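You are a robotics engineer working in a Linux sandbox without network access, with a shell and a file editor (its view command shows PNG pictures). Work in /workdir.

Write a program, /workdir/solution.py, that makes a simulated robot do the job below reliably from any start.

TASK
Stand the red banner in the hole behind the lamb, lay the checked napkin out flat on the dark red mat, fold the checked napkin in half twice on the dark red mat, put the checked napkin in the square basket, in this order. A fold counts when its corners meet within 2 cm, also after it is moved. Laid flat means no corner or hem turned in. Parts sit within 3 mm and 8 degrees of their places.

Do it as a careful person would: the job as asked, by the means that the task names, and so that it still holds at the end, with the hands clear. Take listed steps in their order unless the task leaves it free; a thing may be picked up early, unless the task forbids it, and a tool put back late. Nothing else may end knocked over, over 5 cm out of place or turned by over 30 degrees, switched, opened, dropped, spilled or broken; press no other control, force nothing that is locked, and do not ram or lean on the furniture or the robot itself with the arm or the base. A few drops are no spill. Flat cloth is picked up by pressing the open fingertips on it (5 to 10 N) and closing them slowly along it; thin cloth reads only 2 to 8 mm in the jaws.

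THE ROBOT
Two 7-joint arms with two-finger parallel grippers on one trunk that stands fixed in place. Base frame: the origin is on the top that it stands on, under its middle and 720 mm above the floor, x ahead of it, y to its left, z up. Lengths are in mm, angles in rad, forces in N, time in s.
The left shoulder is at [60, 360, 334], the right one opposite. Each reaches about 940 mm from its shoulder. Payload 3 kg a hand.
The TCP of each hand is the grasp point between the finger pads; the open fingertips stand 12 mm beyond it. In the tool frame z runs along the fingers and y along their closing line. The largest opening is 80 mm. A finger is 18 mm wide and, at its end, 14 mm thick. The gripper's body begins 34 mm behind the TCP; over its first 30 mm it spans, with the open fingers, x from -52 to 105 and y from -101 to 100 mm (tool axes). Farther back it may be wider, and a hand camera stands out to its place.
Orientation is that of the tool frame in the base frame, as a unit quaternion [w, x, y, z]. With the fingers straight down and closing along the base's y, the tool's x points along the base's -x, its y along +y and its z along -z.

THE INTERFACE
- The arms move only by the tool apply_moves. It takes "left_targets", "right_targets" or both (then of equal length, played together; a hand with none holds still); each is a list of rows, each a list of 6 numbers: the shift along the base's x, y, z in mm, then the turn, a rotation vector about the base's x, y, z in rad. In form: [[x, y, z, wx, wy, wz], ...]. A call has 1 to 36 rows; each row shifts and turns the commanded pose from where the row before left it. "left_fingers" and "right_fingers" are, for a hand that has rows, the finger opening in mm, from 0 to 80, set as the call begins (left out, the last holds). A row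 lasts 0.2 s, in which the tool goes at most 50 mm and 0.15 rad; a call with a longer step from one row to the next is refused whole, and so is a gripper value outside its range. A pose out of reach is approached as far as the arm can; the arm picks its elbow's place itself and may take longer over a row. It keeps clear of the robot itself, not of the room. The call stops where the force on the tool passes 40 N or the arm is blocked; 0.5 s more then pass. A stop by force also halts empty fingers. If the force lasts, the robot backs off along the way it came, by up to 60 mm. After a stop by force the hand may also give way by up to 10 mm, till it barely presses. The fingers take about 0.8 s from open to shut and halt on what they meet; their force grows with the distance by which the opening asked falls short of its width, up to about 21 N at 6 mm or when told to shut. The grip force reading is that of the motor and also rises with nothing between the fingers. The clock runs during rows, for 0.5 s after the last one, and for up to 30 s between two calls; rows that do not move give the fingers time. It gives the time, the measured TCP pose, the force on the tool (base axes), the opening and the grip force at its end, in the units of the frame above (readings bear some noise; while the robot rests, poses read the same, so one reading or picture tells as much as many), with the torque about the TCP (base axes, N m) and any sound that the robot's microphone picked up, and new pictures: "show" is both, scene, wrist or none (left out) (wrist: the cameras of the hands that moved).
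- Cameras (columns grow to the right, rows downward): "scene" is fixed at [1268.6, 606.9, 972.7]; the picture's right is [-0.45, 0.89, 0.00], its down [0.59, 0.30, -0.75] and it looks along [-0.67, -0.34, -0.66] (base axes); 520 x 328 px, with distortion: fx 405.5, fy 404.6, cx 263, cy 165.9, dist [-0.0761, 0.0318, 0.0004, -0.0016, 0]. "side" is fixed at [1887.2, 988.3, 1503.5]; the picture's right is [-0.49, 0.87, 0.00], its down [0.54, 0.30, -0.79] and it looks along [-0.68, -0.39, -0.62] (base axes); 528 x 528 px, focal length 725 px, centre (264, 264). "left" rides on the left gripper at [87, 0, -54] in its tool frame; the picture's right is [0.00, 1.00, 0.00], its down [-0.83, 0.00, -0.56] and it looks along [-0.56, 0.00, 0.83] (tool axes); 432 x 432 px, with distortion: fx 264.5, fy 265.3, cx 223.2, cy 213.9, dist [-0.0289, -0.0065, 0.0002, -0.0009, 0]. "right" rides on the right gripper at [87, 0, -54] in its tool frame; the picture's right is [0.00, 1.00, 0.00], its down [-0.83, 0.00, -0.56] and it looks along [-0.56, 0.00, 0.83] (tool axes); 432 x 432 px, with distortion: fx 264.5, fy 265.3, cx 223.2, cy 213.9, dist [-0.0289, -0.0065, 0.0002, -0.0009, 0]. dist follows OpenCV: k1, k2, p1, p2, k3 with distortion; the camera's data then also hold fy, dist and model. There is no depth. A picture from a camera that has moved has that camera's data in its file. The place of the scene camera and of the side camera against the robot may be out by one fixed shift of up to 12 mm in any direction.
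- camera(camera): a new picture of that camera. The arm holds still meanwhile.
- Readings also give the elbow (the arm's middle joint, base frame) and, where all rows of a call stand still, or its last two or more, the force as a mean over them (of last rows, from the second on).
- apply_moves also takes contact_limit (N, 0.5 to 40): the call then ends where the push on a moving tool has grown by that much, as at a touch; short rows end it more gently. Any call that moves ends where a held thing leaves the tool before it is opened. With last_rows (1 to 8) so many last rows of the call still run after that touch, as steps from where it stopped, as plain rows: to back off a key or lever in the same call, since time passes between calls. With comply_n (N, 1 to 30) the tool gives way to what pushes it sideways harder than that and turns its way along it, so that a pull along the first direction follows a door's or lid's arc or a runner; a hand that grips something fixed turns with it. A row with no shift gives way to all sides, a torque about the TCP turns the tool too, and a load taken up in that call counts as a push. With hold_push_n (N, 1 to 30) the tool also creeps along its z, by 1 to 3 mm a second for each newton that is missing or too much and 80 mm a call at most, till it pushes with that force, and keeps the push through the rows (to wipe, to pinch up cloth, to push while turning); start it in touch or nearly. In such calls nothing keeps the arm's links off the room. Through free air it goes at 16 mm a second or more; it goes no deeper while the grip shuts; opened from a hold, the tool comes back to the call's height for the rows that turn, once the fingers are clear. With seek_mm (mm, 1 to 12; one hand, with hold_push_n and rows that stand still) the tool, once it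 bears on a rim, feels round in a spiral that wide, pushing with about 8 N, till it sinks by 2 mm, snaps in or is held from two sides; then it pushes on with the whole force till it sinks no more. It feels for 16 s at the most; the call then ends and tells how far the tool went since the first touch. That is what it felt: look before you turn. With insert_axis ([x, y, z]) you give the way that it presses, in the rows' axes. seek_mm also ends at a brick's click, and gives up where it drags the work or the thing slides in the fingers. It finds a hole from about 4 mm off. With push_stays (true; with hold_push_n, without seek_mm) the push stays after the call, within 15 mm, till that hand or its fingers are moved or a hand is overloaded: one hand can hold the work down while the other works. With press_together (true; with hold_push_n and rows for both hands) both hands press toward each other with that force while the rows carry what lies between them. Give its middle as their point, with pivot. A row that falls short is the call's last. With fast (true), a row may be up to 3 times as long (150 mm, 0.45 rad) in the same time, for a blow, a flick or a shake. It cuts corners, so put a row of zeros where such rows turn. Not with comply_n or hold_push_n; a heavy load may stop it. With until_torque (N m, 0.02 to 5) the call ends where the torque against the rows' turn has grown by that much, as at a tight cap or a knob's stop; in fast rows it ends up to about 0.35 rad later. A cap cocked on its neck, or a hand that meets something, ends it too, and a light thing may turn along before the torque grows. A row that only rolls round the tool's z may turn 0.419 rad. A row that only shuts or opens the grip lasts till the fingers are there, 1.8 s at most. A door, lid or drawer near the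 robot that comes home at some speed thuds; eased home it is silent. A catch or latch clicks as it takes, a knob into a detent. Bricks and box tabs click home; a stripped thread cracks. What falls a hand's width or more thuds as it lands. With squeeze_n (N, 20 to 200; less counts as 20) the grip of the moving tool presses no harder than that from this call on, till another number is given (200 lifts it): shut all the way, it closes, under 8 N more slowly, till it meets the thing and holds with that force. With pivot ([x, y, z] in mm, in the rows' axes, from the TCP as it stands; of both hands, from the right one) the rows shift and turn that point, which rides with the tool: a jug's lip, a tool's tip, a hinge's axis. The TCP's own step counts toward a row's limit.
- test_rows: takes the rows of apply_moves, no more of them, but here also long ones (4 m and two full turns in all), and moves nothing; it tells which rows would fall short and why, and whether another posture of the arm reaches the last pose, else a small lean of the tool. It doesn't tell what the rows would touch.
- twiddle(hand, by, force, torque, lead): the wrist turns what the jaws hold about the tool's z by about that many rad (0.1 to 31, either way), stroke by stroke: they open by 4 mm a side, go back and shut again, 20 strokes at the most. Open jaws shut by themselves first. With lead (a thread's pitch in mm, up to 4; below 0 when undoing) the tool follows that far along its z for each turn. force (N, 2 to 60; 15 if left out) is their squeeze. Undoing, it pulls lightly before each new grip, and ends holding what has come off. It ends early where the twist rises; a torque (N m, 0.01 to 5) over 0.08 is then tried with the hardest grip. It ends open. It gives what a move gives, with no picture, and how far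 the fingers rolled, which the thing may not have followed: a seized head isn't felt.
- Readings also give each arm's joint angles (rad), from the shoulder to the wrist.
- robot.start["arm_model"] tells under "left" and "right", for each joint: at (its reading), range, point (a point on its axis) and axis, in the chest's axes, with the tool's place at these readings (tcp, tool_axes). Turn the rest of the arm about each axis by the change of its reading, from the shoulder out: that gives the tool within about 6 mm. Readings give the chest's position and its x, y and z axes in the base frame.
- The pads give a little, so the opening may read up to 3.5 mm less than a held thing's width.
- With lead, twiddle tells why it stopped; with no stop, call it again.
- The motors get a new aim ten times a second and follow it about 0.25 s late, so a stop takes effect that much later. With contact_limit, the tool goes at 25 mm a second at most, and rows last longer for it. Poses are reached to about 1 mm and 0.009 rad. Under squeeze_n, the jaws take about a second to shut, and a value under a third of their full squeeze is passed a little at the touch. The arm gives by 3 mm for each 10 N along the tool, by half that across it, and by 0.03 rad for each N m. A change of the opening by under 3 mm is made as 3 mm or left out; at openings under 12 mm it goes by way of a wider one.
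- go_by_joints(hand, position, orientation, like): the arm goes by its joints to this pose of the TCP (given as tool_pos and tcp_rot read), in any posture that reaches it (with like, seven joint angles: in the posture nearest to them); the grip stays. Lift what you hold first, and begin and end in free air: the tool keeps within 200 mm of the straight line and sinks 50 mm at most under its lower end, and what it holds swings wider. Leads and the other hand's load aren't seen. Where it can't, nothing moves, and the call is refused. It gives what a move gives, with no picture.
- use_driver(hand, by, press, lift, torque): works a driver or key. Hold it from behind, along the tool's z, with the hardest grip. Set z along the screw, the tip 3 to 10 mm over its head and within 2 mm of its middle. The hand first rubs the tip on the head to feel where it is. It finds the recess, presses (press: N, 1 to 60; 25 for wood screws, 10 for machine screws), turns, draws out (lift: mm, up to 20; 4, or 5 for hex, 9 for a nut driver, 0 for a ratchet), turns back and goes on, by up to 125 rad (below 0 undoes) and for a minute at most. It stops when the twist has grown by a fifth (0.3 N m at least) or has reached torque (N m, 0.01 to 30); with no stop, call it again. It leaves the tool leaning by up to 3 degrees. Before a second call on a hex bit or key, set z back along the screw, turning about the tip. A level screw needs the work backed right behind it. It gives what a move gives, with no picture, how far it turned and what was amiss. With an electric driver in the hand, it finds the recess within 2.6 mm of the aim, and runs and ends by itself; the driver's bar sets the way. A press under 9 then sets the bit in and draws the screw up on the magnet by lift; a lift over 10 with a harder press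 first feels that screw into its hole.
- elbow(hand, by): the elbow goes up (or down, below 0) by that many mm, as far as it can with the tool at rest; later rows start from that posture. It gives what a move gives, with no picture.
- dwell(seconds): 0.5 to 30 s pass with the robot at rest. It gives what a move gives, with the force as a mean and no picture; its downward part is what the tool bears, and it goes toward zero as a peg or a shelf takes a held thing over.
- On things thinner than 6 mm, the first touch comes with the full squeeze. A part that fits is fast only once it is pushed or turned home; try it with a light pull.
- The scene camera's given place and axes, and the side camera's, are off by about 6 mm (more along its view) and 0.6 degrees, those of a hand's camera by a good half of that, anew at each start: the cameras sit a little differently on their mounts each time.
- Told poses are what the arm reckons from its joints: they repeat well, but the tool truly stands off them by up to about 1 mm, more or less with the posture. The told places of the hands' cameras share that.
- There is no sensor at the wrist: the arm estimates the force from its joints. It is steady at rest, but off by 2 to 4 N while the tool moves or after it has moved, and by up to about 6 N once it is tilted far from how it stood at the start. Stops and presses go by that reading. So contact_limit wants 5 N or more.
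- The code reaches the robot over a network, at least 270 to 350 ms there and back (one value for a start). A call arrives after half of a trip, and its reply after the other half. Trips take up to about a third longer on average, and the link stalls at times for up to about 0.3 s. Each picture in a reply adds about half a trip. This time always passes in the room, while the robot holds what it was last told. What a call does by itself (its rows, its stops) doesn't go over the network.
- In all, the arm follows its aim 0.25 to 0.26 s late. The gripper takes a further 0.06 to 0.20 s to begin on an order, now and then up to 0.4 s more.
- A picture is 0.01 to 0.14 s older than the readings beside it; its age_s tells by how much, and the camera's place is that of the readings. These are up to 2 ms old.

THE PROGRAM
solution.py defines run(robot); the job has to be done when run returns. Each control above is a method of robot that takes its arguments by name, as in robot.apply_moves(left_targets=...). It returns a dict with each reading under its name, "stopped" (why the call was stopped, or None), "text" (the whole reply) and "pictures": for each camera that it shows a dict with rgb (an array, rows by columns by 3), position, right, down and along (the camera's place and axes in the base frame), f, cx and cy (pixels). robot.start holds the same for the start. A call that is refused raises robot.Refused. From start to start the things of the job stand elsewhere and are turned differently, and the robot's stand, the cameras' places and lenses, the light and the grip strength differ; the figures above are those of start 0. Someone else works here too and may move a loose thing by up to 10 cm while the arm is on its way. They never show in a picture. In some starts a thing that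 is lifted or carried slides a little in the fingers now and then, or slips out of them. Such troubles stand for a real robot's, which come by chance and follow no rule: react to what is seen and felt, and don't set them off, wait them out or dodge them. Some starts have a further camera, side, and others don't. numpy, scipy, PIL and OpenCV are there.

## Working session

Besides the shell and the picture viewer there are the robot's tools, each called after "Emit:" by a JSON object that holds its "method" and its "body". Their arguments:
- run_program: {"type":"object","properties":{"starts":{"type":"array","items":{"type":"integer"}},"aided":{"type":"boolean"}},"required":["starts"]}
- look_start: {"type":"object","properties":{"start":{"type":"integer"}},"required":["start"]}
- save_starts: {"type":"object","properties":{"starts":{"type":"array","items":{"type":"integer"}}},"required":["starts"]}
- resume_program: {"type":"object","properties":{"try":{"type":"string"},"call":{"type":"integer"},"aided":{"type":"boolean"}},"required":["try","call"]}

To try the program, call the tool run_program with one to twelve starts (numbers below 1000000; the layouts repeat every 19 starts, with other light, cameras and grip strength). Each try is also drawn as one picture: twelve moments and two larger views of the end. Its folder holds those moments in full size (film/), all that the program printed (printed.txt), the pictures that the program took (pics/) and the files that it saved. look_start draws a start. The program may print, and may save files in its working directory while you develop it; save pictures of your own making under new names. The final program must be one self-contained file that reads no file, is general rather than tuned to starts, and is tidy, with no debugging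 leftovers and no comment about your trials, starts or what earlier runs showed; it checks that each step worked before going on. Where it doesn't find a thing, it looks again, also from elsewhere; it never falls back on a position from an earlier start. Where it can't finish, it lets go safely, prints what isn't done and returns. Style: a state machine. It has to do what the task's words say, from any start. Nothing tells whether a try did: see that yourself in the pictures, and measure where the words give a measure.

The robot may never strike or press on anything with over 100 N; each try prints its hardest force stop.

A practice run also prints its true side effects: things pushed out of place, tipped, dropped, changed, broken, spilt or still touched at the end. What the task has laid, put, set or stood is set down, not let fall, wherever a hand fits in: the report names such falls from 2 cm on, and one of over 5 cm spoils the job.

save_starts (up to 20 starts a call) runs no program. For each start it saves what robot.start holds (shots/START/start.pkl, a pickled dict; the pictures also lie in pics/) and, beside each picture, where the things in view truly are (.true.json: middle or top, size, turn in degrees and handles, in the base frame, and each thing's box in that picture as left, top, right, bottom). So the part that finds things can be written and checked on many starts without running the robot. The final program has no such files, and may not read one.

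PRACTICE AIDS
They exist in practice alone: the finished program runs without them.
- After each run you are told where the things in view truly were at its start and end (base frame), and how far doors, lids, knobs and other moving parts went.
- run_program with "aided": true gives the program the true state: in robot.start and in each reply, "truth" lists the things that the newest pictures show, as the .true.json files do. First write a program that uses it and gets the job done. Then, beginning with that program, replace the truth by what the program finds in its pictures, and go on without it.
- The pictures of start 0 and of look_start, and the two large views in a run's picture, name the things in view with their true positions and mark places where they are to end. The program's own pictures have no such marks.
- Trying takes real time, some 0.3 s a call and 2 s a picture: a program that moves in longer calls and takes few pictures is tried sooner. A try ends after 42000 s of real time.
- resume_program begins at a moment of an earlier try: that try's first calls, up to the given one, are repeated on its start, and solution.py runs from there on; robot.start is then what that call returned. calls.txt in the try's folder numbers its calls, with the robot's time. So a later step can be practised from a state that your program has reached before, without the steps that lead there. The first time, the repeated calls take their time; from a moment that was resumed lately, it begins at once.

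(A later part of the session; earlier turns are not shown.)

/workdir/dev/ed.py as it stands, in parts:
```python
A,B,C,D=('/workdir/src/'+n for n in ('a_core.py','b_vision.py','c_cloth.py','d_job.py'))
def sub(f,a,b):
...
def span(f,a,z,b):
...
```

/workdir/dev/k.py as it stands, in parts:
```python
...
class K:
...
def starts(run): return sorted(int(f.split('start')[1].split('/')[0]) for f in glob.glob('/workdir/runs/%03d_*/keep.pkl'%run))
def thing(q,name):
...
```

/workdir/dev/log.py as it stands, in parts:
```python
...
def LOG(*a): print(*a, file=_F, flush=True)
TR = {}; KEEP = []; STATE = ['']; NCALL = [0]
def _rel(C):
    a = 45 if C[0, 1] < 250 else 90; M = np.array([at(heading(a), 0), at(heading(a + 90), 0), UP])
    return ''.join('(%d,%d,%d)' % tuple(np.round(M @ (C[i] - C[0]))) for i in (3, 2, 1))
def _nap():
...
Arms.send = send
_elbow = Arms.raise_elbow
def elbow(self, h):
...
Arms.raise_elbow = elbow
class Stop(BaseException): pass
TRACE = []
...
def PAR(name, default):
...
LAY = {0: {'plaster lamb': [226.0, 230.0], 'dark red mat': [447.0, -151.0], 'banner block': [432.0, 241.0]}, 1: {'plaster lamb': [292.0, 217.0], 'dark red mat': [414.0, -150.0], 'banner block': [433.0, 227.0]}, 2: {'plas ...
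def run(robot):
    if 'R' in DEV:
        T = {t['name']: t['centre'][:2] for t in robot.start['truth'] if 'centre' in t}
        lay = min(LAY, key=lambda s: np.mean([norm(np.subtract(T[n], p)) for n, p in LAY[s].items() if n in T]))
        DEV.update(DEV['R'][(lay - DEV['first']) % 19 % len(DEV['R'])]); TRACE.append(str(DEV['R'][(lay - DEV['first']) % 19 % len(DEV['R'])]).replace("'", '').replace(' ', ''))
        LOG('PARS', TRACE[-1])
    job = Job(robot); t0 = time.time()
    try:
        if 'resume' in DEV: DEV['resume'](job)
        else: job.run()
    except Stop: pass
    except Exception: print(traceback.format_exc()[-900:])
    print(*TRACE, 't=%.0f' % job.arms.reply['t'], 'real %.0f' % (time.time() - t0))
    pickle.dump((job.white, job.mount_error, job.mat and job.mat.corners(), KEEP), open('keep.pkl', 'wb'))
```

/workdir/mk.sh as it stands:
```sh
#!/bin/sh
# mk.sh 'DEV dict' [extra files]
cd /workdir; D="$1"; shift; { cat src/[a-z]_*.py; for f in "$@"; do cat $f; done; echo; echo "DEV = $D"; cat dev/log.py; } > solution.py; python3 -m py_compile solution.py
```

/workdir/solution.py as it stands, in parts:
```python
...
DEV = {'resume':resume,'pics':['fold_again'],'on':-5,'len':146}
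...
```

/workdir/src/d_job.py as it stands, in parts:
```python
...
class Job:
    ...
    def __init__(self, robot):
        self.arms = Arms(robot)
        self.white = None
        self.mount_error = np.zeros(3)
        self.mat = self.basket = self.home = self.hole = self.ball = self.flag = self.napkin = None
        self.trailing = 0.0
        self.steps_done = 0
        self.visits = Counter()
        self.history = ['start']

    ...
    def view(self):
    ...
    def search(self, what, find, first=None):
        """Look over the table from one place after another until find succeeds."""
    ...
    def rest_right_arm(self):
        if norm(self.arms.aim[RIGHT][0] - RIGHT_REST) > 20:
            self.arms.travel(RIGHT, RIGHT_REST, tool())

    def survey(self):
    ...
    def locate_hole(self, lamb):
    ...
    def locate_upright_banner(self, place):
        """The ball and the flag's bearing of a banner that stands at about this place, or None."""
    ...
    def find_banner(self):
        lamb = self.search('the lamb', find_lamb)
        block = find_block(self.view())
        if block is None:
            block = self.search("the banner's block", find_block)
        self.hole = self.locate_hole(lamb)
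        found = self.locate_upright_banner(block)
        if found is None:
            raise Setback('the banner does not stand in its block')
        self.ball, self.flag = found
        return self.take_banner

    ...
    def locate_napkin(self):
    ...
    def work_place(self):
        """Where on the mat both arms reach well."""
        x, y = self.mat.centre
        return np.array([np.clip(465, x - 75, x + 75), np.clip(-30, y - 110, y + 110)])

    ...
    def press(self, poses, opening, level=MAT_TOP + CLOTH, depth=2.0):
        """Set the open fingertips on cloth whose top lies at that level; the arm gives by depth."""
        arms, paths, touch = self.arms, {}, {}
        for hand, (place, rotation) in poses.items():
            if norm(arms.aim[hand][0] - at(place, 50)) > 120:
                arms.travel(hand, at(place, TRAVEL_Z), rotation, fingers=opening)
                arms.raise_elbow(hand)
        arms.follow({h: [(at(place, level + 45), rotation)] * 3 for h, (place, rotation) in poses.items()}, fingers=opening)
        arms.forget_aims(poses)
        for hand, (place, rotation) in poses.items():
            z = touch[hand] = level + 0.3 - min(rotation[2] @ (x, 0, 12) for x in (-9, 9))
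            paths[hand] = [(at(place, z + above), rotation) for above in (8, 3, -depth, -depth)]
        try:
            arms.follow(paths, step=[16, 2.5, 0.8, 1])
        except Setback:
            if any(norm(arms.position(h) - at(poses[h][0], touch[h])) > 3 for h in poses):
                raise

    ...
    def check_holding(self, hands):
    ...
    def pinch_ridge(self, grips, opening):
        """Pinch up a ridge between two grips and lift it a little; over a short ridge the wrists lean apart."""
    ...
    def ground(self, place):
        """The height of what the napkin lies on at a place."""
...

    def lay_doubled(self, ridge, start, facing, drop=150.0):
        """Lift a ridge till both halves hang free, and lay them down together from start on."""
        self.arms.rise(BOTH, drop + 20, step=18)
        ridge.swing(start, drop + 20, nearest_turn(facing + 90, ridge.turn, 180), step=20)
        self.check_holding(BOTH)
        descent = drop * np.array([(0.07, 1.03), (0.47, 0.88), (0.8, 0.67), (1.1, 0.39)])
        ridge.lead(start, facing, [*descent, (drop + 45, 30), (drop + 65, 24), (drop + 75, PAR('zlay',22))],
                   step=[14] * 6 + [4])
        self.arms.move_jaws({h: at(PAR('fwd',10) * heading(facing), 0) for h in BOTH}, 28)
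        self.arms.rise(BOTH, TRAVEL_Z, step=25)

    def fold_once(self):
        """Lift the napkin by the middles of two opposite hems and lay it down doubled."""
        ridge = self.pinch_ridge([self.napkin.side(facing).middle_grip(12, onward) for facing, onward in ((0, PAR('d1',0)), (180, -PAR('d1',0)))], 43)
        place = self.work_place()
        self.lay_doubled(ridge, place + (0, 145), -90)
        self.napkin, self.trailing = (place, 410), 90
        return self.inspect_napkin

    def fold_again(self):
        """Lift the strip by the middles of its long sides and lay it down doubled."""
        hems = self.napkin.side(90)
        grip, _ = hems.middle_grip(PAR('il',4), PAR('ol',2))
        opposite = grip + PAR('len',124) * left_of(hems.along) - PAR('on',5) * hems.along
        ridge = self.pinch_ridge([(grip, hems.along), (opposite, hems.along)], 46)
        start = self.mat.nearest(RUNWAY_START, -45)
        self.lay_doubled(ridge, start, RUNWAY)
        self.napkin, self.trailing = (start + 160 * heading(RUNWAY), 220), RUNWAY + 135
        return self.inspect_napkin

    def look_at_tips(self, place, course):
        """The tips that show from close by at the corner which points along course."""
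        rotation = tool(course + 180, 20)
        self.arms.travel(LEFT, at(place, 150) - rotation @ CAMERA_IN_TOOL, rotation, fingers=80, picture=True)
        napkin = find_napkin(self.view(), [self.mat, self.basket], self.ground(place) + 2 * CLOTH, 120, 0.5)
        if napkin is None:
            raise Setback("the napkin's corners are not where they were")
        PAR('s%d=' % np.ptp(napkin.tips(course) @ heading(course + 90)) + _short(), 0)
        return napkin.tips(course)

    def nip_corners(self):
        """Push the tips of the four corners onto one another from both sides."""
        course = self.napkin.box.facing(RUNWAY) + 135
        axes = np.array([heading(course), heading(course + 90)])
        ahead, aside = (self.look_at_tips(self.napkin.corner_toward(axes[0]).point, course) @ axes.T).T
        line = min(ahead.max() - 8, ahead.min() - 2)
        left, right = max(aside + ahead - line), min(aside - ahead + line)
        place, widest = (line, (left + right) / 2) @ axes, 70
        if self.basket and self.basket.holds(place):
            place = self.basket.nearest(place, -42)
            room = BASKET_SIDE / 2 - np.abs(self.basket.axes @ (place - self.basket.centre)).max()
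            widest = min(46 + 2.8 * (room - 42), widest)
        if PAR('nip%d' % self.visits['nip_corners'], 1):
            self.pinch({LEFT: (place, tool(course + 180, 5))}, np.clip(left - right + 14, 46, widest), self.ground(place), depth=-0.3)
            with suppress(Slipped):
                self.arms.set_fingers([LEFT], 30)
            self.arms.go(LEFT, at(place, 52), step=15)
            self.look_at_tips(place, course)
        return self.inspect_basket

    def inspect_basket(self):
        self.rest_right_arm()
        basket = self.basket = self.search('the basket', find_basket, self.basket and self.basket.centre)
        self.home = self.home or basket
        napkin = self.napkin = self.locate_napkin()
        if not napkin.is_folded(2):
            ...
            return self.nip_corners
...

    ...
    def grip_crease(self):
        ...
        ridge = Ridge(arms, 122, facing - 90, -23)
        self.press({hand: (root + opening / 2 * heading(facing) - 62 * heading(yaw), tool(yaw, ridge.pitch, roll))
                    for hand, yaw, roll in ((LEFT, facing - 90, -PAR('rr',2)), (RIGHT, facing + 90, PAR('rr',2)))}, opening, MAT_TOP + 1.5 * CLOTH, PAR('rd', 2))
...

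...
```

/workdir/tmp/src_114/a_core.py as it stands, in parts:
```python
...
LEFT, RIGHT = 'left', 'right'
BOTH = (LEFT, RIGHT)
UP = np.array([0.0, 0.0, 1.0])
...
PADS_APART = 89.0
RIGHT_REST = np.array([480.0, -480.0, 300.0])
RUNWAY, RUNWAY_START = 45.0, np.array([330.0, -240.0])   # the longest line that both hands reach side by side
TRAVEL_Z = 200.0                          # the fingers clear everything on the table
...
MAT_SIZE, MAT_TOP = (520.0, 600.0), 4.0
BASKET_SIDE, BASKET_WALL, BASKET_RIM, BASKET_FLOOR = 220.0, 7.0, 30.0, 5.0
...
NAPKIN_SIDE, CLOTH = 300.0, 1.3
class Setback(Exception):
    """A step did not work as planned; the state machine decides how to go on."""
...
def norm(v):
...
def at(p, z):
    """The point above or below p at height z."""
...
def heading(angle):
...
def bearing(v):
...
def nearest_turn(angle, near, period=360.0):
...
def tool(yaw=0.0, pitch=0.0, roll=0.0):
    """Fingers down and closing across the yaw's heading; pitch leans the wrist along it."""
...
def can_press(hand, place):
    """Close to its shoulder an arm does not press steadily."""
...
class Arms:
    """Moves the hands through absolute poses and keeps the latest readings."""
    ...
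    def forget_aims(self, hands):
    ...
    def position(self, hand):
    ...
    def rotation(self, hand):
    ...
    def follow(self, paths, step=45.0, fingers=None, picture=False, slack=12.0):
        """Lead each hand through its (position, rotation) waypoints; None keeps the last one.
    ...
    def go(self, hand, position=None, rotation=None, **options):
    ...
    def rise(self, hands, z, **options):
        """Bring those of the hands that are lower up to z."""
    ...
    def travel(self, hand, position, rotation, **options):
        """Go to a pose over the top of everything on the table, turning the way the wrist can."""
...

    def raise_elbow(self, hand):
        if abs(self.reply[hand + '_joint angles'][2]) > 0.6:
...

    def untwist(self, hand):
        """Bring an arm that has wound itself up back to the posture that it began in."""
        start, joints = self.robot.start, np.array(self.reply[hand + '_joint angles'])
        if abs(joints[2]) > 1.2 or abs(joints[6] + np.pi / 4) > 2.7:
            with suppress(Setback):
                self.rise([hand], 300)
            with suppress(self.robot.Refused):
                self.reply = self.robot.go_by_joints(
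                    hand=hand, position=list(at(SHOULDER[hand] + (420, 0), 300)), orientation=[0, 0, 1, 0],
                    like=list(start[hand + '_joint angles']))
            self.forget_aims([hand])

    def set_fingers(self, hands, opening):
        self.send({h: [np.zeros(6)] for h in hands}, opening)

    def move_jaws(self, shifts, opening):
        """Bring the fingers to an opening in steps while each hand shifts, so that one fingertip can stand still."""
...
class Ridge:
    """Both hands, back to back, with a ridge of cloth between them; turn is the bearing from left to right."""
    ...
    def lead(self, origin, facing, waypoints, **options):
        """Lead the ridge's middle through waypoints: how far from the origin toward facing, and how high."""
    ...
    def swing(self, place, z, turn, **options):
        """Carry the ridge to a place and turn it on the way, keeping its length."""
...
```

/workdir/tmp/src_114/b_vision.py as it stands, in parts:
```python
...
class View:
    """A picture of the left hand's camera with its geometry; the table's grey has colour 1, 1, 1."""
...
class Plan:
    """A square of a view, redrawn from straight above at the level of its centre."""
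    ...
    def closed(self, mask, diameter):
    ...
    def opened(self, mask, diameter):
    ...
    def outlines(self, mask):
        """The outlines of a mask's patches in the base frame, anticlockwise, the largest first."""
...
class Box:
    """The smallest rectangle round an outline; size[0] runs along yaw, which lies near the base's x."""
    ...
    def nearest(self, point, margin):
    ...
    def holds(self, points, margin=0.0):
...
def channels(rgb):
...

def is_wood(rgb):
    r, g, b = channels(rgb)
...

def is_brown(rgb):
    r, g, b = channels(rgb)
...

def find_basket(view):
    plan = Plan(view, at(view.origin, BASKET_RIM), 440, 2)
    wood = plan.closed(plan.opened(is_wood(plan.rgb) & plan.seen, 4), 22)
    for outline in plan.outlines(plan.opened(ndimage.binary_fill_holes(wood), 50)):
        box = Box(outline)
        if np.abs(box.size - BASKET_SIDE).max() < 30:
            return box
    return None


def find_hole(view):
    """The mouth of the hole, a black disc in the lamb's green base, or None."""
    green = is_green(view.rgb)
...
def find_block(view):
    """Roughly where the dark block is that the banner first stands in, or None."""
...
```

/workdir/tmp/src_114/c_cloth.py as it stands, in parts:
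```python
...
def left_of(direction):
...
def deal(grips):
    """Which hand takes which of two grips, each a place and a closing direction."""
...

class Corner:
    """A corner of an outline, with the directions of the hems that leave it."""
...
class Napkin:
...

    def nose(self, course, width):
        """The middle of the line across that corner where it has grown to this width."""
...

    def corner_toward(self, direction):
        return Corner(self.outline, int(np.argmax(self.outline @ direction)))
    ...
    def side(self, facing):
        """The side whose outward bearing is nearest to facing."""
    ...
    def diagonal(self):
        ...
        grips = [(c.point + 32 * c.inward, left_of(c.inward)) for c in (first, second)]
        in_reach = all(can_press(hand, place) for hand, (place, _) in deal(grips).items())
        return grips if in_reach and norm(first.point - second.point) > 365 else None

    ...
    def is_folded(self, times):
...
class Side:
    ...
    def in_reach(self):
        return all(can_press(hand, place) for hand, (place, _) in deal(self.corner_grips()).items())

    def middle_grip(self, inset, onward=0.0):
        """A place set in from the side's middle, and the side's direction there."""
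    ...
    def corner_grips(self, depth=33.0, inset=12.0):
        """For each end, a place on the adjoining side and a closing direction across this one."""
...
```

View /workdir/tmp/m.png

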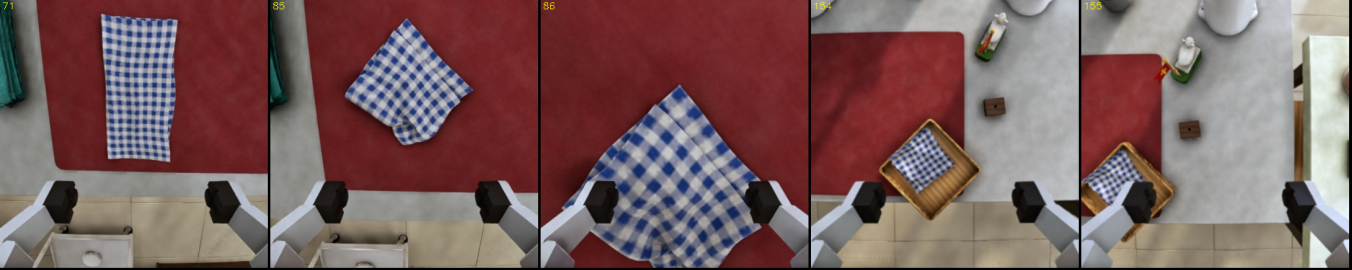

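```bash
cd /workdir/dev; cat ed.py; cat > e27.py <<'E'
from ed import *
span(A, "    def raise_elbow(self, hand):", "    def set_fingers(", '''    def untwist(self, hand):
        """Bring an arm that has begun to wind itself up back to its plain posture."""
        joints = self.reply[hand + '_joint angles']
        if abs(joints[2]) > 0.58 or abs(joints[6] + np.pi / 4) > 2.7:
            with suppress(Setback):
                self.rise([hand], 300)
            plain = np.multiply(self.robot.start[hand + '_joint angles'], (0, 1, 0, 1, 0, 1, 0))
            with suppress(self.robot.Refused):
                self.reply = self.robot.go_by_joints(hand=hand, position=REST[hand].tolist(),
                                                     orientation=[0, 0, 1, 0], like=plain.tolist())
            self.forget_aims([hand])

''')
sub(A, "RIGHT_REST = np.array([480.0, -480.0, 300.0])", "REST = {LEFT: np.array([520.0, 300.0, 320.0]), RIGHT: np.array([520.0, -480.0, 300.0])}")
sub(D, '''        if norm(self.arms.aim[RIGHT][0] - RIGHT_REST) > 20:
            self.arms.travel(RIGHT, RIGHT_REST, tool())
''', '''        if norm(self.arms.aim[RIGHT][0] - REST[RIGHT]) > 20:
            self.arms.travel(RIGHT, REST[RIGHT], tool())
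        for hand in BOTH:
            self.arms.untwist(hand)
''')
sub(D, "                arms.raise_elbow(hand)\n", "")
span(B, "def is_wood(rgb):", "def is_brown", '''def is_wood(rgb, palest):
    r, g, b = channels(rgb)
    return (g > 0.55 * r) & (g < 0.92 * r) & (b < palest * r) & (r > 0.5)


''')
span(B, "def find_basket(view):", "def find_hole", '''def find_basket(view):
    """The box round the basket's rim, or None. The pale floor beyond the table must not count as wood."""
    plan = Plan(view, at(view.origin, BASKET_RIM), 440, 2)
    boxes = []
    for palest in (0.7, 0.62, 0.55):
        wood = ndimage.binary_fill_holes(plan.closed(plan.opened(is_wood(plan.rgb, palest) & plan.seen, 4), 22))
        boxes += [Box(outline) for mask in (plan.opened(wood, 50), wood) for outline in plan.outlines(mask)[:3]]
    boxes = [box for box in boxes if np.abs(box.size - BASKET_SIDE).max() < 20]
    return min(boxes, key=lambda box: norm(box.size - BASKET_SIDE), default=None)


''')
E
PYTHONPATH=. python3 e27.py; cat > t2.py <<'E'
from k import *
E=[];miss=[]
for r in (112,106,101):
  for s in starts(r):
    k=K(r,s)
    for n,st,q in k.keep:
        v=View(q,k.white,k.err); t=thing(q,'square basket')
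        if abs(v.origin[2]-520)<12 and t and st!='survey':
            b=find_basket(v)
            if b is None: miss.append((s,n,int(norm(v.origin[:2]-t['centre'][:2]))))
            else: E.append([s,n,*(b.centre-t['centre'][:2]),nearest_turn(b.yaw-t['yaw'],0,90),*b.size,norm(v.origin[:2]-t['centre'][:2])])
E=np.array(E); print(len(E),E.mean(0),E.std(0)); print(E[np.hypot(E[:,2],E[:,3])>7]); print(miss)
E
python3 t2.py
```

```text
A,B,C,D=('/workdir/src/'+n for n in ('a_core.py','b_vision.py','c_cloth.py','d_job.py'))
def sub(f,a,b):
    s=open(f).read(); assert s.count(a)==1,(f,a,s.count(a)); open(f,'w').write(s.replace(a,b))
def span(f,a,z,b):
    s=open(f).read(); i=s.index(a); j=s.index(z,i+1); open(f,'w').write(s[:i]+b+s[j:])
145 [205.1  81.   -0.   -1.4   0.1 221.3 221.1  99.6] [ 7.7 55.6  2.1  1.9  0.3  2.2  2.5 44.9]
[[212.  156.    1.8  11.3   0.2 224.7 239.3  57.1]]
[(212, 166, 10)]
```

```bash
cd /workdir/dev; cat > e28.py <<'E'
from ed import *
sub(B, "np.abs(box.size - BASKET_SIDE).max() < 20", "np.abs(box.size - BASKET_SIDE).max() < 15")
span(C, "    def nose(self", "    def corner_toward", "")
sub(D, "self.mat = self.basket = self.home = self.hole", "self.mat = self.basket = self.home = self.block = self.hole")
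sub(D, '''        block = find_block(self.view())
        if block is None:
            block = self.search("the banner's block", find_block)
        self.hole = self.locate_hole(lamb)
        found = self.locate_upright_banner(block)
''', '''        self.block = find_block(self.view())
        if self.block is None:
            self.block = self.search("the banner's block", find_block)
        self.hole = self.locate_hole(lamb)
        found = self.locate_upright_banner(self.block)
''')
span(D, "    def lay_doubled(", "    def look_at_tips(", '''    def lay_doubled(self, ridge, start, facing, drop=150.0):
        """Lift a ridge till both halves hang free, and lay them down together from start on."""
        self.arms.rise(BOTH, drop + 20, step=18)
        ridge.swing(start, drop + 20, nearest_turn(facing + 90, -45, 180), step=20)
        self.check_holding(BOTH)
        descent = drop * np.array([(0.07, 1.03), (0.47, 0.88), (0.8, 0.67), (1.1, 0.39)])
        ridge.lead(start, facing, [*descent, (drop + 45, 30), (drop + 65, 24), (drop + 75, 22)], step=[14] * 6 + [4])
        self.arms.move_jaws({h: at(10 * heading(facing), 0) for h in BOTH}, 28)
        self.arms.rise(BOTH, TRAVEL_Z, step=25)

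    def fold_once(self):
        """Lift the napkin by the middles of two opposite hems and lay it down doubled, its smoothed half on top."""
        grips = [self.napkin.side(facing).middle_grip(12) for facing in (90, 270)]
        if not PAR('rot', 1) or not within_press(grips):
            grips = [self.napkin.side(facing).middle_grip(12) for facing in (0, 180)]
        place = self.work_place()
        self.lay_doubled(self.pinch_ridge(grips, 43), place + (0, 130), -90)
        self.napkin, self.trailing = (place, 410), 90
        return self.inspect_napkin

    def fold_again(self):
        """Lift the strip by the middles of its long sides and lay it down doubled."""
        hems = self.napkin.side(90)
        grip, _ = hems.middle_grip(PAR('il',4), PAR('ol',2))
        opposite = grip + PAR('len',124) * left_of(hems.along) - PAR('on',1) * hems.along
        ridge = self.pinch_ridge([(grip, hems.along), (opposite, hems.along)], 46)
        start = self.mat.nearest(RUNWAY_START, -45)
        self.lay_doubled(ridge, start, RUNWAY)
        self.napkin, self.trailing = (start + 160 * heading(RUNWAY), 220), RUNWAY + 135
        return self.inspect_napkin

''')
sub(D, "np.clip(-30, y - 110, y + 110)", "np.clip(-15, y - 110, y + 125)")
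sub(D, "        if PAR('nip%d' % self.visits['nip_corners'], 1):", "        if np.ptp(aside) > PAR('nip', 12):")
sub(C, '''class Corner:''', '''def within_press(grips):
    return all(can_press(hand, grip[0]) for hand, grip in deal(grips).items())


class Corner:''')
sub(C, '''        in_reach = all(can_press(hand, place) for hand, (place, _) in deal(grips).items())
        return grips if in_reach and''', '''        return grips if within_press(grips) and''')
sub(C, "        return all(can_press(hand, place) for hand, (place, _) in deal(self.corner_grips()).items())", "        return within_press(self.corner_grips())")
span(D, "    def inspect_basket(self):", "\n\ndef run(robot)", '''    # ---- the basket

    def locate_basket(self):
        self.rest_right_arm()
        self.basket = self.search('the basket', find_basket, self.basket and self.basket.centre - (40, 0))
        self.home = self.home or self.basket
        block = find_block(self.view())
        if block is not None:
            self.block = block
        return self.basket

    def inspect_basket(self):
        basket = self.locate_basket()
        napkin = self.napkin = self.locate_napkin()
        if not napkin.is_folded(2):
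            raise Setback('the napkin has come unfolded')
        if not basket.holds(napkin.outline, 0):
            goal, facing = self.berth()
            ready = norm(basket.centre - goal) < 12 and abs(basket.facing(facing) - facing) < 7
            return self.draw_into_basket if ready or basket.holds(self.crease_root(), -10) else self.bring_basket
        if self.history[-2] == 'draw_into_basket':
            return self.nip_corners
        if norm(basket.centre - self.home.centre) > 25:
            return self.return_basket
        self.steps_done = 5
        return None

    def carry_basket(self, goal, facing):
        """Carry the basket by its far wall, just over the table and round the banner's block; facing is that wall's."""
        arms, start, home = self.arms, self.basket.centre, self.home

        def pose(centre, facing, level):
            grip = centre + (BASKET_SIDE - BASKET_WALL) / 2 * heading(facing)
            return at(grip, level + BASKET_RIM - 9), tool(facing - 90)

        stages = [(start, self.basket.facing(-22))]
        lane = np.clip(self.block[0] + 175, 620, 690)
        ends = np.clip([start[1], goal[1]], self.block[1] - 120, self.block[1] + 160)
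        if np.ptp(ends) > 30:
            stages += [(np.array([lane, y]), home.yaw) for y in ends]
        stages += [(goal + (20, 20) * (goal[1] < ends[1] < ends[0] - 30), facing), (goal, facing)]
        levels = [MAT_TOP * self.mat.holds(centre, 20) for centre in (start, goal)]
        arms.travel(LEFT, *pose(*stages[0], levels[0] + 45), fingers=24)
        arms.go(LEFT, *pose(*stages[0], levels[0]), step=6)
        arms.set_fingers([LEFT], 0)
        if not 3 < arms.opening(LEFT) < 12:
            raise Setback("the fingers did not close on the basket's wall")
        path = [pose(*stage, MAT_TOP + 9) for stage in stages] + [pose(goal, facing, levels[1] + 0.5)] * 2
        try:
            arms.follow({LEFT: path}, step=[4] + [18] * (len(stages) - 1) + [3, 3])
        finally:
            facing = bearing(arms.rotation(LEFT)[:, 1])
            centre = arms.position(LEFT)[:2] - BASKET_SIDE / 2 * heading(facing)
            self.basket = Box(centre + BASKET_SIDE / np.sqrt(2) * heading(facing + np.arange(45, 360, 90)).T)
        arms.set_fingers([LEFT], 20)
        arms.rise([LEFT], 80, step=15)

    def crease_root(self):
        """The middle of the line on which the last crease stands."""
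        return self.napkin.side(RUNWAY).middle_grip(18, PAR('rl', 8))[0]

    def berth(self):
        """The place for the basket just beyond the napkin's crease, and the bearing that leads into it."""
        facing = self.napkin.box.facing(RUNWAY)
        return self.crease_root() + (BASKET_SIDE / 2 + 62) * heading(facing), facing

    def bring_basket(self):
        """Both hands cannot reach the basket where it stands, so bring it to the napkin."""
        goal, facing = self.berth()
        self.carry_basket(goal, facing - 90)
        return self.inspect_basket

    def grip_crease(self, ridge, root, facing):
        """Shut the fingers lightly on the standing crease; where it lies flat, pin it with one and raise it with the other."""
        arms, opening = self.arms, 42
        empty, level = list(BOTH), self.ground(root) + 1.5 * CLOTH
        for behind, onward, depth in ((PAR('b0', 13), PAR('b0', 13), -1.2), (12, 0, 2), (19, 0, 2.5)):
            middle = root + (opening / 2 - behind) * heading(facing)
            self.press({hand: (middle - ridge.length / 2 * heading(yaw), tool(yaw, ridge.pitch, roll * depth))
                        for hand, yaw, roll in ((LEFT, facing - 90, -1), (RIGHT, facing + 90, 1)) if hand in empty},
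                       opening, level, depth)
            arms.move_jaws({hand: at((onward - opening / 2) * heading(facing), 0) for hand in empty}, 0)
            arms.rise(empty, level + 20, step=4)
            PAR('g%.1f,%.1f=' % tuple(map(arms.opening, BOTH)), 0)
            empty = [hand for hand in BOTH if arms.opening(hand) < 1.2]
            if not empty:
                break
        self.check_holding(BOTH)

    def draw_into_basket(self):
        """Held by both ends of its crease the napkin keeps its shape; draw it in over the rim that way."""
        arms, basket, root, facing = self.arms, self.basket, self.crease_root(), self.napkin.box.facing(RUNWAY)
        ridge = Ridge(arms, 124, facing - 90, -23)
        self.grip_crease(ridge, root, facing)
        facing = basket.facing(facing)
        ridge.turn, rim = facing - 90, basket.centre - BASKET_SIDE / 2 * heading(facing)
        end = BASKET_SIDE - BASKET_WALL - PAR('end', 38)
        path = [(ahead, z) for ahead, z in ((-32, 58), (40, 58), (100, 36), (end - 10, 29))
                if ahead > (root - rim) @ heading(facing)]
        ridge.lead(rim, facing, [*path, (end, 27)], step=[10] * len(path) + [4])
        arms.move_jaws({hand: 4 * UP for hand in BOTH}, 24)
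        arms.rise(BOTH, TRAVEL_Z, step=25)
        self.napkin = (basket.centre, BASKET_SIDE)
        return self.inspect_basket

    def return_basket(self):
        try:
            self.carry_basket(self.home.centre, self.home.yaw)
        finally:
            self.napkin = (self.basket.centre, BASKET_SIDE)
        return self.inspect_basket
''')
sub(D, "tool(yaw, ridge.pitch, roll * depth))", "tool(yaw, ridge.pitch, roll))")
sub(D, "((LEFT, facing - 90, -1), (RIGHT, facing + 90, 1))", "((LEFT, facing - 90, -2), (RIGHT, facing + 90, 2))")
sub(D, "(goal + (20, 20) * (goal[1] < ends[1] < ends[0] - 30), facing)", "(goal + 20 * (goal[1] < ends[1] < ends[0] - 30), facing)")
s=open('log.py').read()
i=s.index("_elbow = Arms.raise_elbow"); j=s.index("class Stop")
s=s[:i]+'''_untw = Arms.untwist
def untw(self, h):
    b = self.reply[h + '_joint angles']; _untw(self, h)
    if b is not self.reply[h + '_joint angles']: NCALL[0] += 1; LOG('  #%d untwist' % NCALL[0], h, b, self.reply[h + '_joint angles']); TRACE.append('U' + h[0])
Arms.untwist = untw
'''+s[j:]
s=s.replace("for i in (3, 2, 1))","for i in ((3, 2, 1) if b == 0 else (0, 1, 2)))").replace("M @ (C[i] - C[0])","M @ (C[i] - C[b])").replace("def _rel(C):\n","def _rel(C):\n    b = 3 if DEV.get('rot', 1) else 0\n").replace("(0, 1, 2)))","(2, 1, 0)))")
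open('log.py','w').write(s)
E
PYTHONPATH=. python3 e28.py; cd ..; sed -i 's/awk .{printf "%s %s  ", \$7,\$9}./awk '"'"'{printf "%s %s  ", $7,$9}'"'"'/' dev/tb.sh; ./mk.sh "{'stop':{'shake_out_napkin':1,'open_napkin':1,'spread_napkin':3},'pics':['draw_into_basket'],'R':[{'rot':1},{'rot':1,'on':-1},{'rot':0}],'first':216}"; grep -n "def _rel" -A4 dev/log.py
```

```text
8:def _rel(C):
9-    b = 3 if DEV.get('rot', 1) else 0
10-    a = 45 if C[0, 1] < 250 else 90; M = np.array([at(heading(a), 0), at(heading(a + 90), 0), UP])
11-    return ''.join('(%d,%d,%d)' % tuple(np.round(M @ (C[i] - C[b]))) for i in ((3, 2, 1) if b == 0 else (2, 1, 0)))
12-def _nap():
```

Emit:
{"method": "run_program", "body": {"starts": [216,217,218,219,220,221], "aided": true}}

```text
start 216: the program ran to its end; ended at 365 s after 118 calls; force stops 0; side effects: napkin basket was pushed out of place; napkin basket was dropped, not set down; picture: runs/123_start216/film.png
truly, at the start (base frame, mm): plaster lamb middle [273.0, 198.0, 40.0], turned 173.0 degrees; easter banner middle [403.0, 216.0, 73.0], turned -95.0 degrees; checked napkin middle [599.0, 322.0, 11.0], its own corners [[504.0, 440.0, 1.0], [507.0, 224.0, 1.0], [690.0, 192.0, 1.0], [683.0, 427.0, 1.0]], 48% lying open; dark red mat top [402.0, -154.0, 4.0], turned -90.0 degrees; square basket top [361.0, 413.0, 5.0], turned -90.0 degrees; square basket middle [361.0, 413.0, 15.0], turned -90.0 degrees; dye bowl middle [290.0, 750.0, 80.0], turned 0.0 degrees; white egg middle [546.0, 742.0, 71.0], turned 0.0 degrees; banner block middle [405.0, 243.0, 12.0], turned -95.0 degrees; white egg middle [494.0, 794.0, 71.0], turned 0.0 degrees; dark red mat middle [402.0, -154.0, 2.0], turned -90.0 degrees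; boiled egg tray middle [520.0, 820.0, 50.0], turned 90.0 degrees
truly, at the end (base frame, mm): plaster lamb middle [273.0, 198.0, 40.0], turned 173.0 degrees; easter banner middle [339.0, 176.0, 71.0], turned -37.0 degrees; checked napkin middle [446.0, -152.0, 9.0], its own corners [[354.0, -177.0, 7.0], [349.0, -161.0, 6.0], [334.0, -143.0, 5.0], [353.0, -118.0, 5.0]], 29% lying open; dark red mat top [394.0, -179.0, 4.0], turned -91.0 degrees; small t-shirt middle [369.0, -584.0, 52.0], its own corners (two of the hem, then the upper outer ends) [[479.0, -559.0, 55.0], [476.0, -634.0, 49.0], [397.0, -651.0, 51.0], [400.0, -521.0, 52.0]], the middle of its top edge [480.0, -582.0, 51.0], 29% lying open; folded t-shirt middle [376.0, -582.0, 31.0], turned -89.0 degrees; folded t-shirt middle [387.0, -589.0, 10.0], turned -91.0 degrees; dark red mat middle [394.0, -179.0, 2.0], turned -91.0 degrees
bring_basket: the left hand fell short of its aim
inspect_basket: the left hand fell short of its aim
inspect_basket: the basket is not to be seen
inspect_basket: the basket is not to be seen
Giving up: inspect_basket does not succeed.
Not done: put the napkin in the basket.
{rot:1} find plan [0.48] fetc [0.76] spre [1.00] smoo [1.00] fold Ul [0.53/11,11] fold Ur [0.29/60(-32,-5,0)(-33,-28,1)(-41,-44,2)] s0=0.29/60 nip_ [0.29/60] brin [0.29/59] [0.29/59] [0.29/59] t=365 real 523

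start 217: the program ran to its end; ended at 433 s after 137 calls; force stops 0; side effects: none; picture: runs/123_start217/film.png
truly, at the start (base frame, mm): plaster lamb middle [288.0, 199.0, 40.0], turned 172.0 degrees; easter banner middle [464.0, 207.0, 73.0], turned -57.0 degrees; checked napkin middle [599.0, 322.0, 11.0], its own corners [[504.0, 440.0, 1.0], [507.0, 224.0, 1.0], [690.0, 192.0, 1.0], [683.0, 427.0, 1.0]], 48% lying open; dark red mat top [413.0, -155.0, 4.0], turned -89.0 degrees; square basket top [361.0, 413.0, 5.0], turned -90.0 degrees; square basket middle [361.0, 413.0, 15.0], turned -90.0 degrees; banner block middle [449.0, 230.0, 12.0], turned -57.0 degrees; dark red mat middle [413.0, -155.0, 2.0], turned -89.0 degrees
truly, at the end (base frame, mm): plaster lamb middle [288.0, 199.0, 40.0], turned 172.0 degrees; easter banner middle [356.0, 180.0, 71.0], turned -30.0 degrees; checked napkin middle [367.0, 406.0, 9.0], its own corners [[309.0, 332.0, 13.0], [327.0, 323.0, 8.0], [299.0, 323.0, 13.0], [295.0, 335.0, 6.0]], 28% lying open; dark red mat top [413.0, -155.0, 4.0], turned -89.0 degrees; square basket top [361.0, 413.0, 5.0], turned -90.0 degrees; square basket middle [361.0, 413.0, 15.0], turned -90.0 degrees; banner block middle [450.0, 229.0, 12.0], turned -57.0 degrees; small t-shirt middle [369.0, -584.0, 52.0], its own corners (two of the hem, then the upper outer ends) [[479.0, -559.0, 55.0], [476.0, -634.0, 49.0], [397.0, -651.0, 51.0], [400.0, -521.0, 52.0]], the middle of its top edge [480.0, -582.0, 51.0], 29% lying open; folded t-shirt middle [376.0, -582.0, 31.0], turned -89.0 degrees; folded t-shirt middle [387.0, -589.0, 10.0], turned -91.0 degrees; white egg middle [546.0, 742.0, 71.0],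 turned 0.0 degrees; dye bowl middle [290.0, 750.0, 80.0], turned 0.0 degrees; white egg middle [494.0, 794.0, 71.0], turned 0.0 degrees
{rot:1,on:-1} find plan [0.48] fetc [0.77] spre [1.00] smoo [1.00] fold Ul [0.52/9,12] fold Ur [0.28/41(-28,-11,0)(-28,-30,1)(-25,-26,1)] s28=0.28/41 s22=0.28/35 nip_ [0.28/35] brin [0.28/35] g1.7,2.6= draw [0.29/43(-21,-9,0)(-23,-36,1)(-8,-19,2)] s21=0.29/43 s0=0.28/33 nip_ [0.28/33] retu [0.28/34(-12,-4,7)(-12,-32,2)(-3,-14,7)] t=432 real 698

start 218: the program ran to its end; ended at 418 s after 132 calls; force stops 0; side effects: napkin basket was pushed out of place; picture: runs/123_start218/film.png
truly, at the start (base frame, mm): plaster lamb middle [278.0, 445.0, 40.0], turned 171.0 degrees; easter banner middle [438.0, 410.0, 73.0], turned -93.0 degrees; checked napkin middle [599.0, 522.0, 11.0], its own corners [[504.0, 640.0, 1.0], [507.0, 424.0, 1.0], [690.0, 392.0, 1.0], [683.0, 627.0, 1.0]], 48% lying open; dark red mat top [394.0, 48.0, 4.0], turned -92.0 degrees; square basket top [361.0, 613.0, 5.0], turned -90.0 degrees; dark red mat middle [394.0, 48.0, 2.0], turned -92.0 degrees; banner block middle [439.0, 437.0, 12.0], turned -93.0 degrees; square basket middle [361.0, 613.0, 15.0], turned -90.0 degrees
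truly, at the end (base frame, mm): plaster lamb middle [278.0, 445.0, 40.0], turned 171.0 degrees; easter banner middle [348.0, 448.0, 71.0], turned 20.0 degrees; checked napkin middle [638.0, 59.0, 14.0], its own corners [[523.0, 83.0, 15.0], [552.0, 54.0, 28.0], [552.0, 54.0, 22.0], [532.0, 74.0, 17.0]], 27% lying open; dark red mat top [394.0, 48.0, 4.0], turned -92.0 degrees; square basket top [654.0, 100.0, 9.0], turned -135.0 degrees; square basket middle [654.0, 100.0, 19.0], turned -135.0 degrees; small t-shirt middle [369.0, -384.0, 52.0], its own corners (two of the hem, then the upper outer ends) [[479.0, -359.0, 55.0], [476.0, -434.0, 49.0], [397.0, -451.0, 51.0], [400.0, -321.0, 52.0]], the middle of its top edge [480.0, -382.0, 51.0], 29% lying open; folded t-shirt middle [376.0, -382.0, 31.0], turned -89.0 degrees; folded t-shirt middle [387.0, -389.0, 10.0], turned -91.0 degrees; dark red mat middle [394.0, 48.0, 2.0], turned -92.0 degrees
inspect_basket: the napkin has come unfolded
inspect_basket: the napkin has come unfolded
inspect_basket: the napkin has come unfolded
inspect_basket: the napkin has come unfolded
Giving up: inspect_basket does not succeed.
Not done: put the napkin in the basket.
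{rot:0} find plan [0.48] fetc [0.72] spre [1.00] smoo [1.00] fold [0.51/3,9] fold Ul [0.28/28(-7,-17,0)(-9,-26,6)(-5,-19,5)] s16=0.28/28 s14=0.28/24 nip_ [0.28/24] brin [0.28/24] g3.2,2.2= draw Ur [0.27/43(0,-13,2)(0,-41,7)(0,-41,13)] [0.27/43] [0.27/43] [0.27/43] t=418 real 651

start 219: the program ran to its end; ended at 381 s after 123 calls; force stops 0; side effects: napkin basket was pushed out of place; napkin basket was dropped, not set down; picture: runs/123_start219/film.png
truly, at the start (base frame, mm): plaster lamb middle [241.0, 214.0, 40.0], turned 162.0 degrees; easter banner middle [447.0, 212.0, 73.0], turned -98.0 degrees; checked napkin middle [599.0, 322.0, 11.0], its own corners [[504.0, 440.0, 1.0], [507.0, 224.0, 1.0], [690.0, 192.0, 1.0], [683.0, 427.0, 1.0]], 48% lying open; dark red mat top [405.0, -152.0, 4.0], turned -91.0 degrees; square basket top [361.0, 413.0, 5.0], turned -90.0 degrees; banner block middle [451.0, 239.0, 12.0], turned -98.0 degrees; square basket middle [361.0, 413.0, 15.0], turned -90.0 degrees; dark red mat middle [405.0, -152.0, 2.0], turned -91.0 degrees; white egg middle [546.0, 742.0, 71.0], turned 0.0 degrees; white egg middle [494.0, 794.0, 71.0], turned 0.0 degrees; dye bowl middle [290.0, 750.0, 80.0], turned 0.0 degrees
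truly, at the end (base frame, mm): plaster lamb middle [241.0, 214.0, 40.0], turned 162.0 degrees; easter banner middle [307.0, 186.0, 71.0], turned -33.0 degrees; checked napkin middle [446.0, -159.0, 8.0], its own corners [[347.0, -157.0, 7.0], [351.0, -146.0, 7.0], [334.0, -168.0, 5.0], [352.0, -140.0, 5.0]], 29% lying open; dark red mat top [396.0, -186.0, 4.0], turned -92.0 degrees; small t-shirt middle [369.0, -584.0, 52.0], its own corners (two of the hem, then the upper outer ends) [[479.0, -559.0, 55.0], [476.0, -634.0, 49.0], [397.0, -651.0, 51.0], [400.0, -521.0, 52.0]], the middle of its top edge [480.0, -582.0, 51.0], 29% lying open; folded t-shirt middle [376.0, -582.0, 31.0], turned -89.0 degrees; folded t-shirt middle [387.0, -589.0, 10.0], turned -91.0 degrees; dark red mat middle [396.0, -186.0, 2.0], turned -92.0 degrees
bring_basket: the left hand fell short of its aim
inspect_basket: the basket is not to be seen
inspect_basket: the basket is not to be seen
inspect_basket: the basket is not to be seen
Giving up: inspect_basket does not succeed.
Not done: put the napkin in the basket.
{rot:1} find plan [0.48] fetc [0.79] spre [1.00] smoo [1.00] fold Ul [0.52/8,11] fold Ur [0.28/33(-32,-8,0)(-5,-4,2)(-15,-9,2)] s0=0.28/33 nip_ [0.28/33] brin [0.29/33] [0.29/33] [0.29/33] t=381 real 547

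start 220: the program ran to its end; ended at 580 s after 189 calls; force stops 0; side effects: none; picture: runs/123_start220/film.png
truly, at the start (base frame, mm): plaster lamb middle [214.0, 226.0, 40.0], turned 154.0 degrees; easter banner middle [355.0, 222.0, 73.0], turned -94.0 degrees; checked napkin middle [599.0, 322.0, 11.0], its own corners [[504.0, 440.0, 1.0], [507.0, 224.0, 1.0], [690.0, 192.0, 1.0], [683.0, 427.0, 1.0]], 48% lying open; dark red mat top [414.0, -150.0, 4.0], turned -90.0 degrees; square basket top [361.0, 413.0, 5.0], turned -90.0 degrees; square basket middle [361.0, 413.0, 15.0], turned -90.0 degrees; white egg middle [546.0, 742.0, 71.0], turned 0.0 degrees; dye bowl middle [290.0, 750.0, 80.0], turned 0.0 degrees; white egg middle [494.0, 794.0, 71.0], turned 0.0 degrees; banner block middle [357.0, 249.0, 12.0], turned -94.0 degrees; boiled egg tray middle [520.0, 820.0, 50.0], turned 90.0 degrees; white egg middle [546.0, 846.0, 71.0], turned 0.0 degrees; dark red mat middle [414.0, -150.0, 2.0], turned -90.0 degrees
truly, at the end (base frame, mm): plaster lamb middle [214.0, 226.0, 40.0], turned 154.0 degrees; easter banner middle [275.0, 188.0, 71.0], turned -42.0 degrees; checked napkin middle [375.0, 418.0, 12.0], its own corners [[301.0, 354.0, 11.0], [324.0, 346.0, 8.0], [305.0, 333.0, 6.0], [306.0, 352.0, 6.0]], 27% lying open; dark red mat top [414.0, -150.0, 4.0], turned -90.0 degrees; square basket top [358.0, 414.0, 5.0], turned -90.0 degrees; square basket middle [358.0, 414.0, 15.0], turned -90.0 degrees; banner block middle [357.0, 249.0, 12.0], turned -94.0 degrees; small t-shirt middle [369.0, -584.0, 52.0], its own corners (two of the hem, then the upper outer ends) [[479.0, -559.0, 55.0], [476.0,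 -634.0, 49.0], [397.0, -651.0, 51.0], [400.0, -521.0, 52.0]], the middle of its top edge [480.0, -582.0, 51.0], 29% lying open; folded t-shirt middle [376.0, -582.0, 31.0], turned -89.0 degrees; folded t-shirt middle [387.0, -589.0, 10.0], turned -91.0 degrees; white egg middle [546.0, 742.0, 71.0], turned 0.0 degrees; dye bowl middle [290.0, 750.0, 80.0], turned 0.0 degrees; white egg middle [494.0, 794.0, 71.0], turned 0.0 degrees
fold_again: the left hand holds no cloth
{rot:1,on:-1} find plan Ul [0.48] fetc [0.72] spre [0.98] smoo [1.00] fold Ul [0.51/8,13] fold Ul [0.45/2,5(1,0,-1)(-193,211,-1)(-197,214,-1)] spre Ul [0.97] smoo [0.99] fold Ul [0.51/6,16] fold Ur [0.26/53(-21,2,1)(-40,-35,0)(-45,-26,0)] s0=0.26/53 nip_ [0.26/53] brin [0.26/53] g1.6,1.9= draw Ul [0.27/26(-19,-1,0)(-4,-20,2)(6,4,5)] s0=0.27/26 nip_ [0.27/26] retu [0.27/25(-19,1,0)(-6,-18,2)(2,5,5)] t=580 real 968

start 221: the program ran to its end; ended at 419 s after 132 calls; force stops 1, the hardest at 40 N; side effects: napkin basket was pushed out of place; picture: runs/123_start221/film.png
truly, at the start (base frame, mm): plaster lamb middle [257.0, 237.0, 40.0], turned 166.0 degrees; easter banner middle [459.0, 201.0, 73.0], turned -88.0 degrees; checked napkin middle [599.0, 322.0, 11.0], its own corners [[504.0, 440.0, 1.0], [507.0, 224.0, 1.0], [690.0, 192.0, 1.0], [683.0, 427.0, 1.0]], 48% lying open; dark red mat top [417.0, -155.0, 4.0], turned -90.0 degrees; square basket top [361.0, 413.0, 5.0], turned -90.0 degrees; square basket middle [361.0, 413.0, 15.0], turned -90.0 degrees; white egg middle [546.0, 742.0, 71.0], turned 0.0 degrees; banner block middle [457.0, 228.0, 12.0], turned -87.0 degrees; dye bowl middle [290.0, 750.0, 80.0], turned 0.0 degrees; white egg middle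 [494.0, 794.0, 71.0], turned 0.0 degrees; dark red mat middle [417.0, -155.0, 2.0], turned -90.0 degrees; boiled egg tray middle [520.0, 820.0, 50.0], turned 90.0 degrees; white egg middle [546.0, 846.0, 71.0], turned 0.0 degrees
truly, at the end (base frame, mm): plaster lamb middle [256.0, 237.0, 40.0], turned 166.0 degrees; easter banner middle [325.0, 214.0, 71.0], turned -29.0 degrees; checked napkin middle [583.0, 16.0, 20.0], its own corners [[491.0, 53.0, 8.0], [500.0, 54.0, 13.0], [496.0, 50.0, 13.0], [496.0, 51.0, 8.0]], 21% lying open; dark red mat top [417.0, -155.0, 4.0], turned -90.0 degrees; square basket top [660.0, 125.0, 9.0], turned -113.0 degrees; square basket middle [660.0, 125.0, 19.0], turned -113.0 degrees; small t-shirt middle [369.0, -584.0, 52.0], its own corners (two of the hem, then the upper outer ends) [[479.0, -559.0, 55.0], [476.0, -634.0, 49.0], [397.0, -651.0, 51.0], [400.0, -521.0, 52.0]], the middle of its top edge [480.0, -582.0, 51.0], 29% lying open; folded t-shirt middle [376.0, -582.0, 31.0], turned -89.0 degrees; folded t-shirt middle [387.0, -589.0, 10.0], turned -91.0 degrees; banner block middle [457.0, 228.0, 12.0], turned -88.0 degrees; dark red mat middle [417.0, -155.0, 2.0], turned -90.0 degrees
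draw_into_basket: stopped in row 24 (right hand): the force on the tool passed its limit at 40 N (the readings are from after the stop)
inspect_basket: the napkin has come unfolded
inspect_basket: the napkin has come unfolded
inspect_basket: the napkin has come unfolded
Giving up: inspect_basket does not succeed.
Not done: put the napkin in the basket.
{rot:0} find plan [0.48] fetc [0.73] spre [1.00] smoo [1.00] fold [0.52/5,11] fold Ur [0.27/22(-8,-12,0)(-15,-16,3)(-9,-13,3)] s22=0.27/22 s3=0.27/11 nip_ [0.27/11] brin [0.27/11] g2.2,6.3= draw [0.21/10(2,-5,0)(1,-6,5)(7,-6,5)] [0.21/10] [0.21/10] t=419 real 679
```

```bash
cd /workdir; dev/tb.sh 123; cd dev; python3 iv.py 123 150 3: 2
```

```text
216: z[5 5 5 6] w2.1 w2.1 w2.2 w1.8 Q60 top32 (-32,-5,0)(-33,-28,1)(-41,-44,2)
217: z[5 5 6 7] w2.0 w2.0 w2.6 w1.7 Q41 top35 (-28,-11,0)(-28,-30,1)(-25,-26,1)
218: z[5 9 5 5] w1.8 w1.8 (-5,-7,0) (-1,-3,0)  w4.0 w2.2 Q28 top36 (-7,-17,0)(-9,-26,6)(-5,-19,5)
219: z[5 5 5 6] w2.2 w2.2 w2.9 w1.9 Q32 top25 (-32,-8,0)(-5,-4,2)(-15,-9,2)
220: z[5 5 6 11] w1.9 w1.9 w1.9 w1.6 Q53 top39 (-21,2,1)(-40,-35,0)(-45,-26,0)
221: z[5 5 5 5] w2.2 w1.9 (-9,-6,0) (-4,-2,-1)  w2.2 w1.9 Q22 top36 (-8,-12,0)(-15,-16,3)(-9,-13,3)
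```

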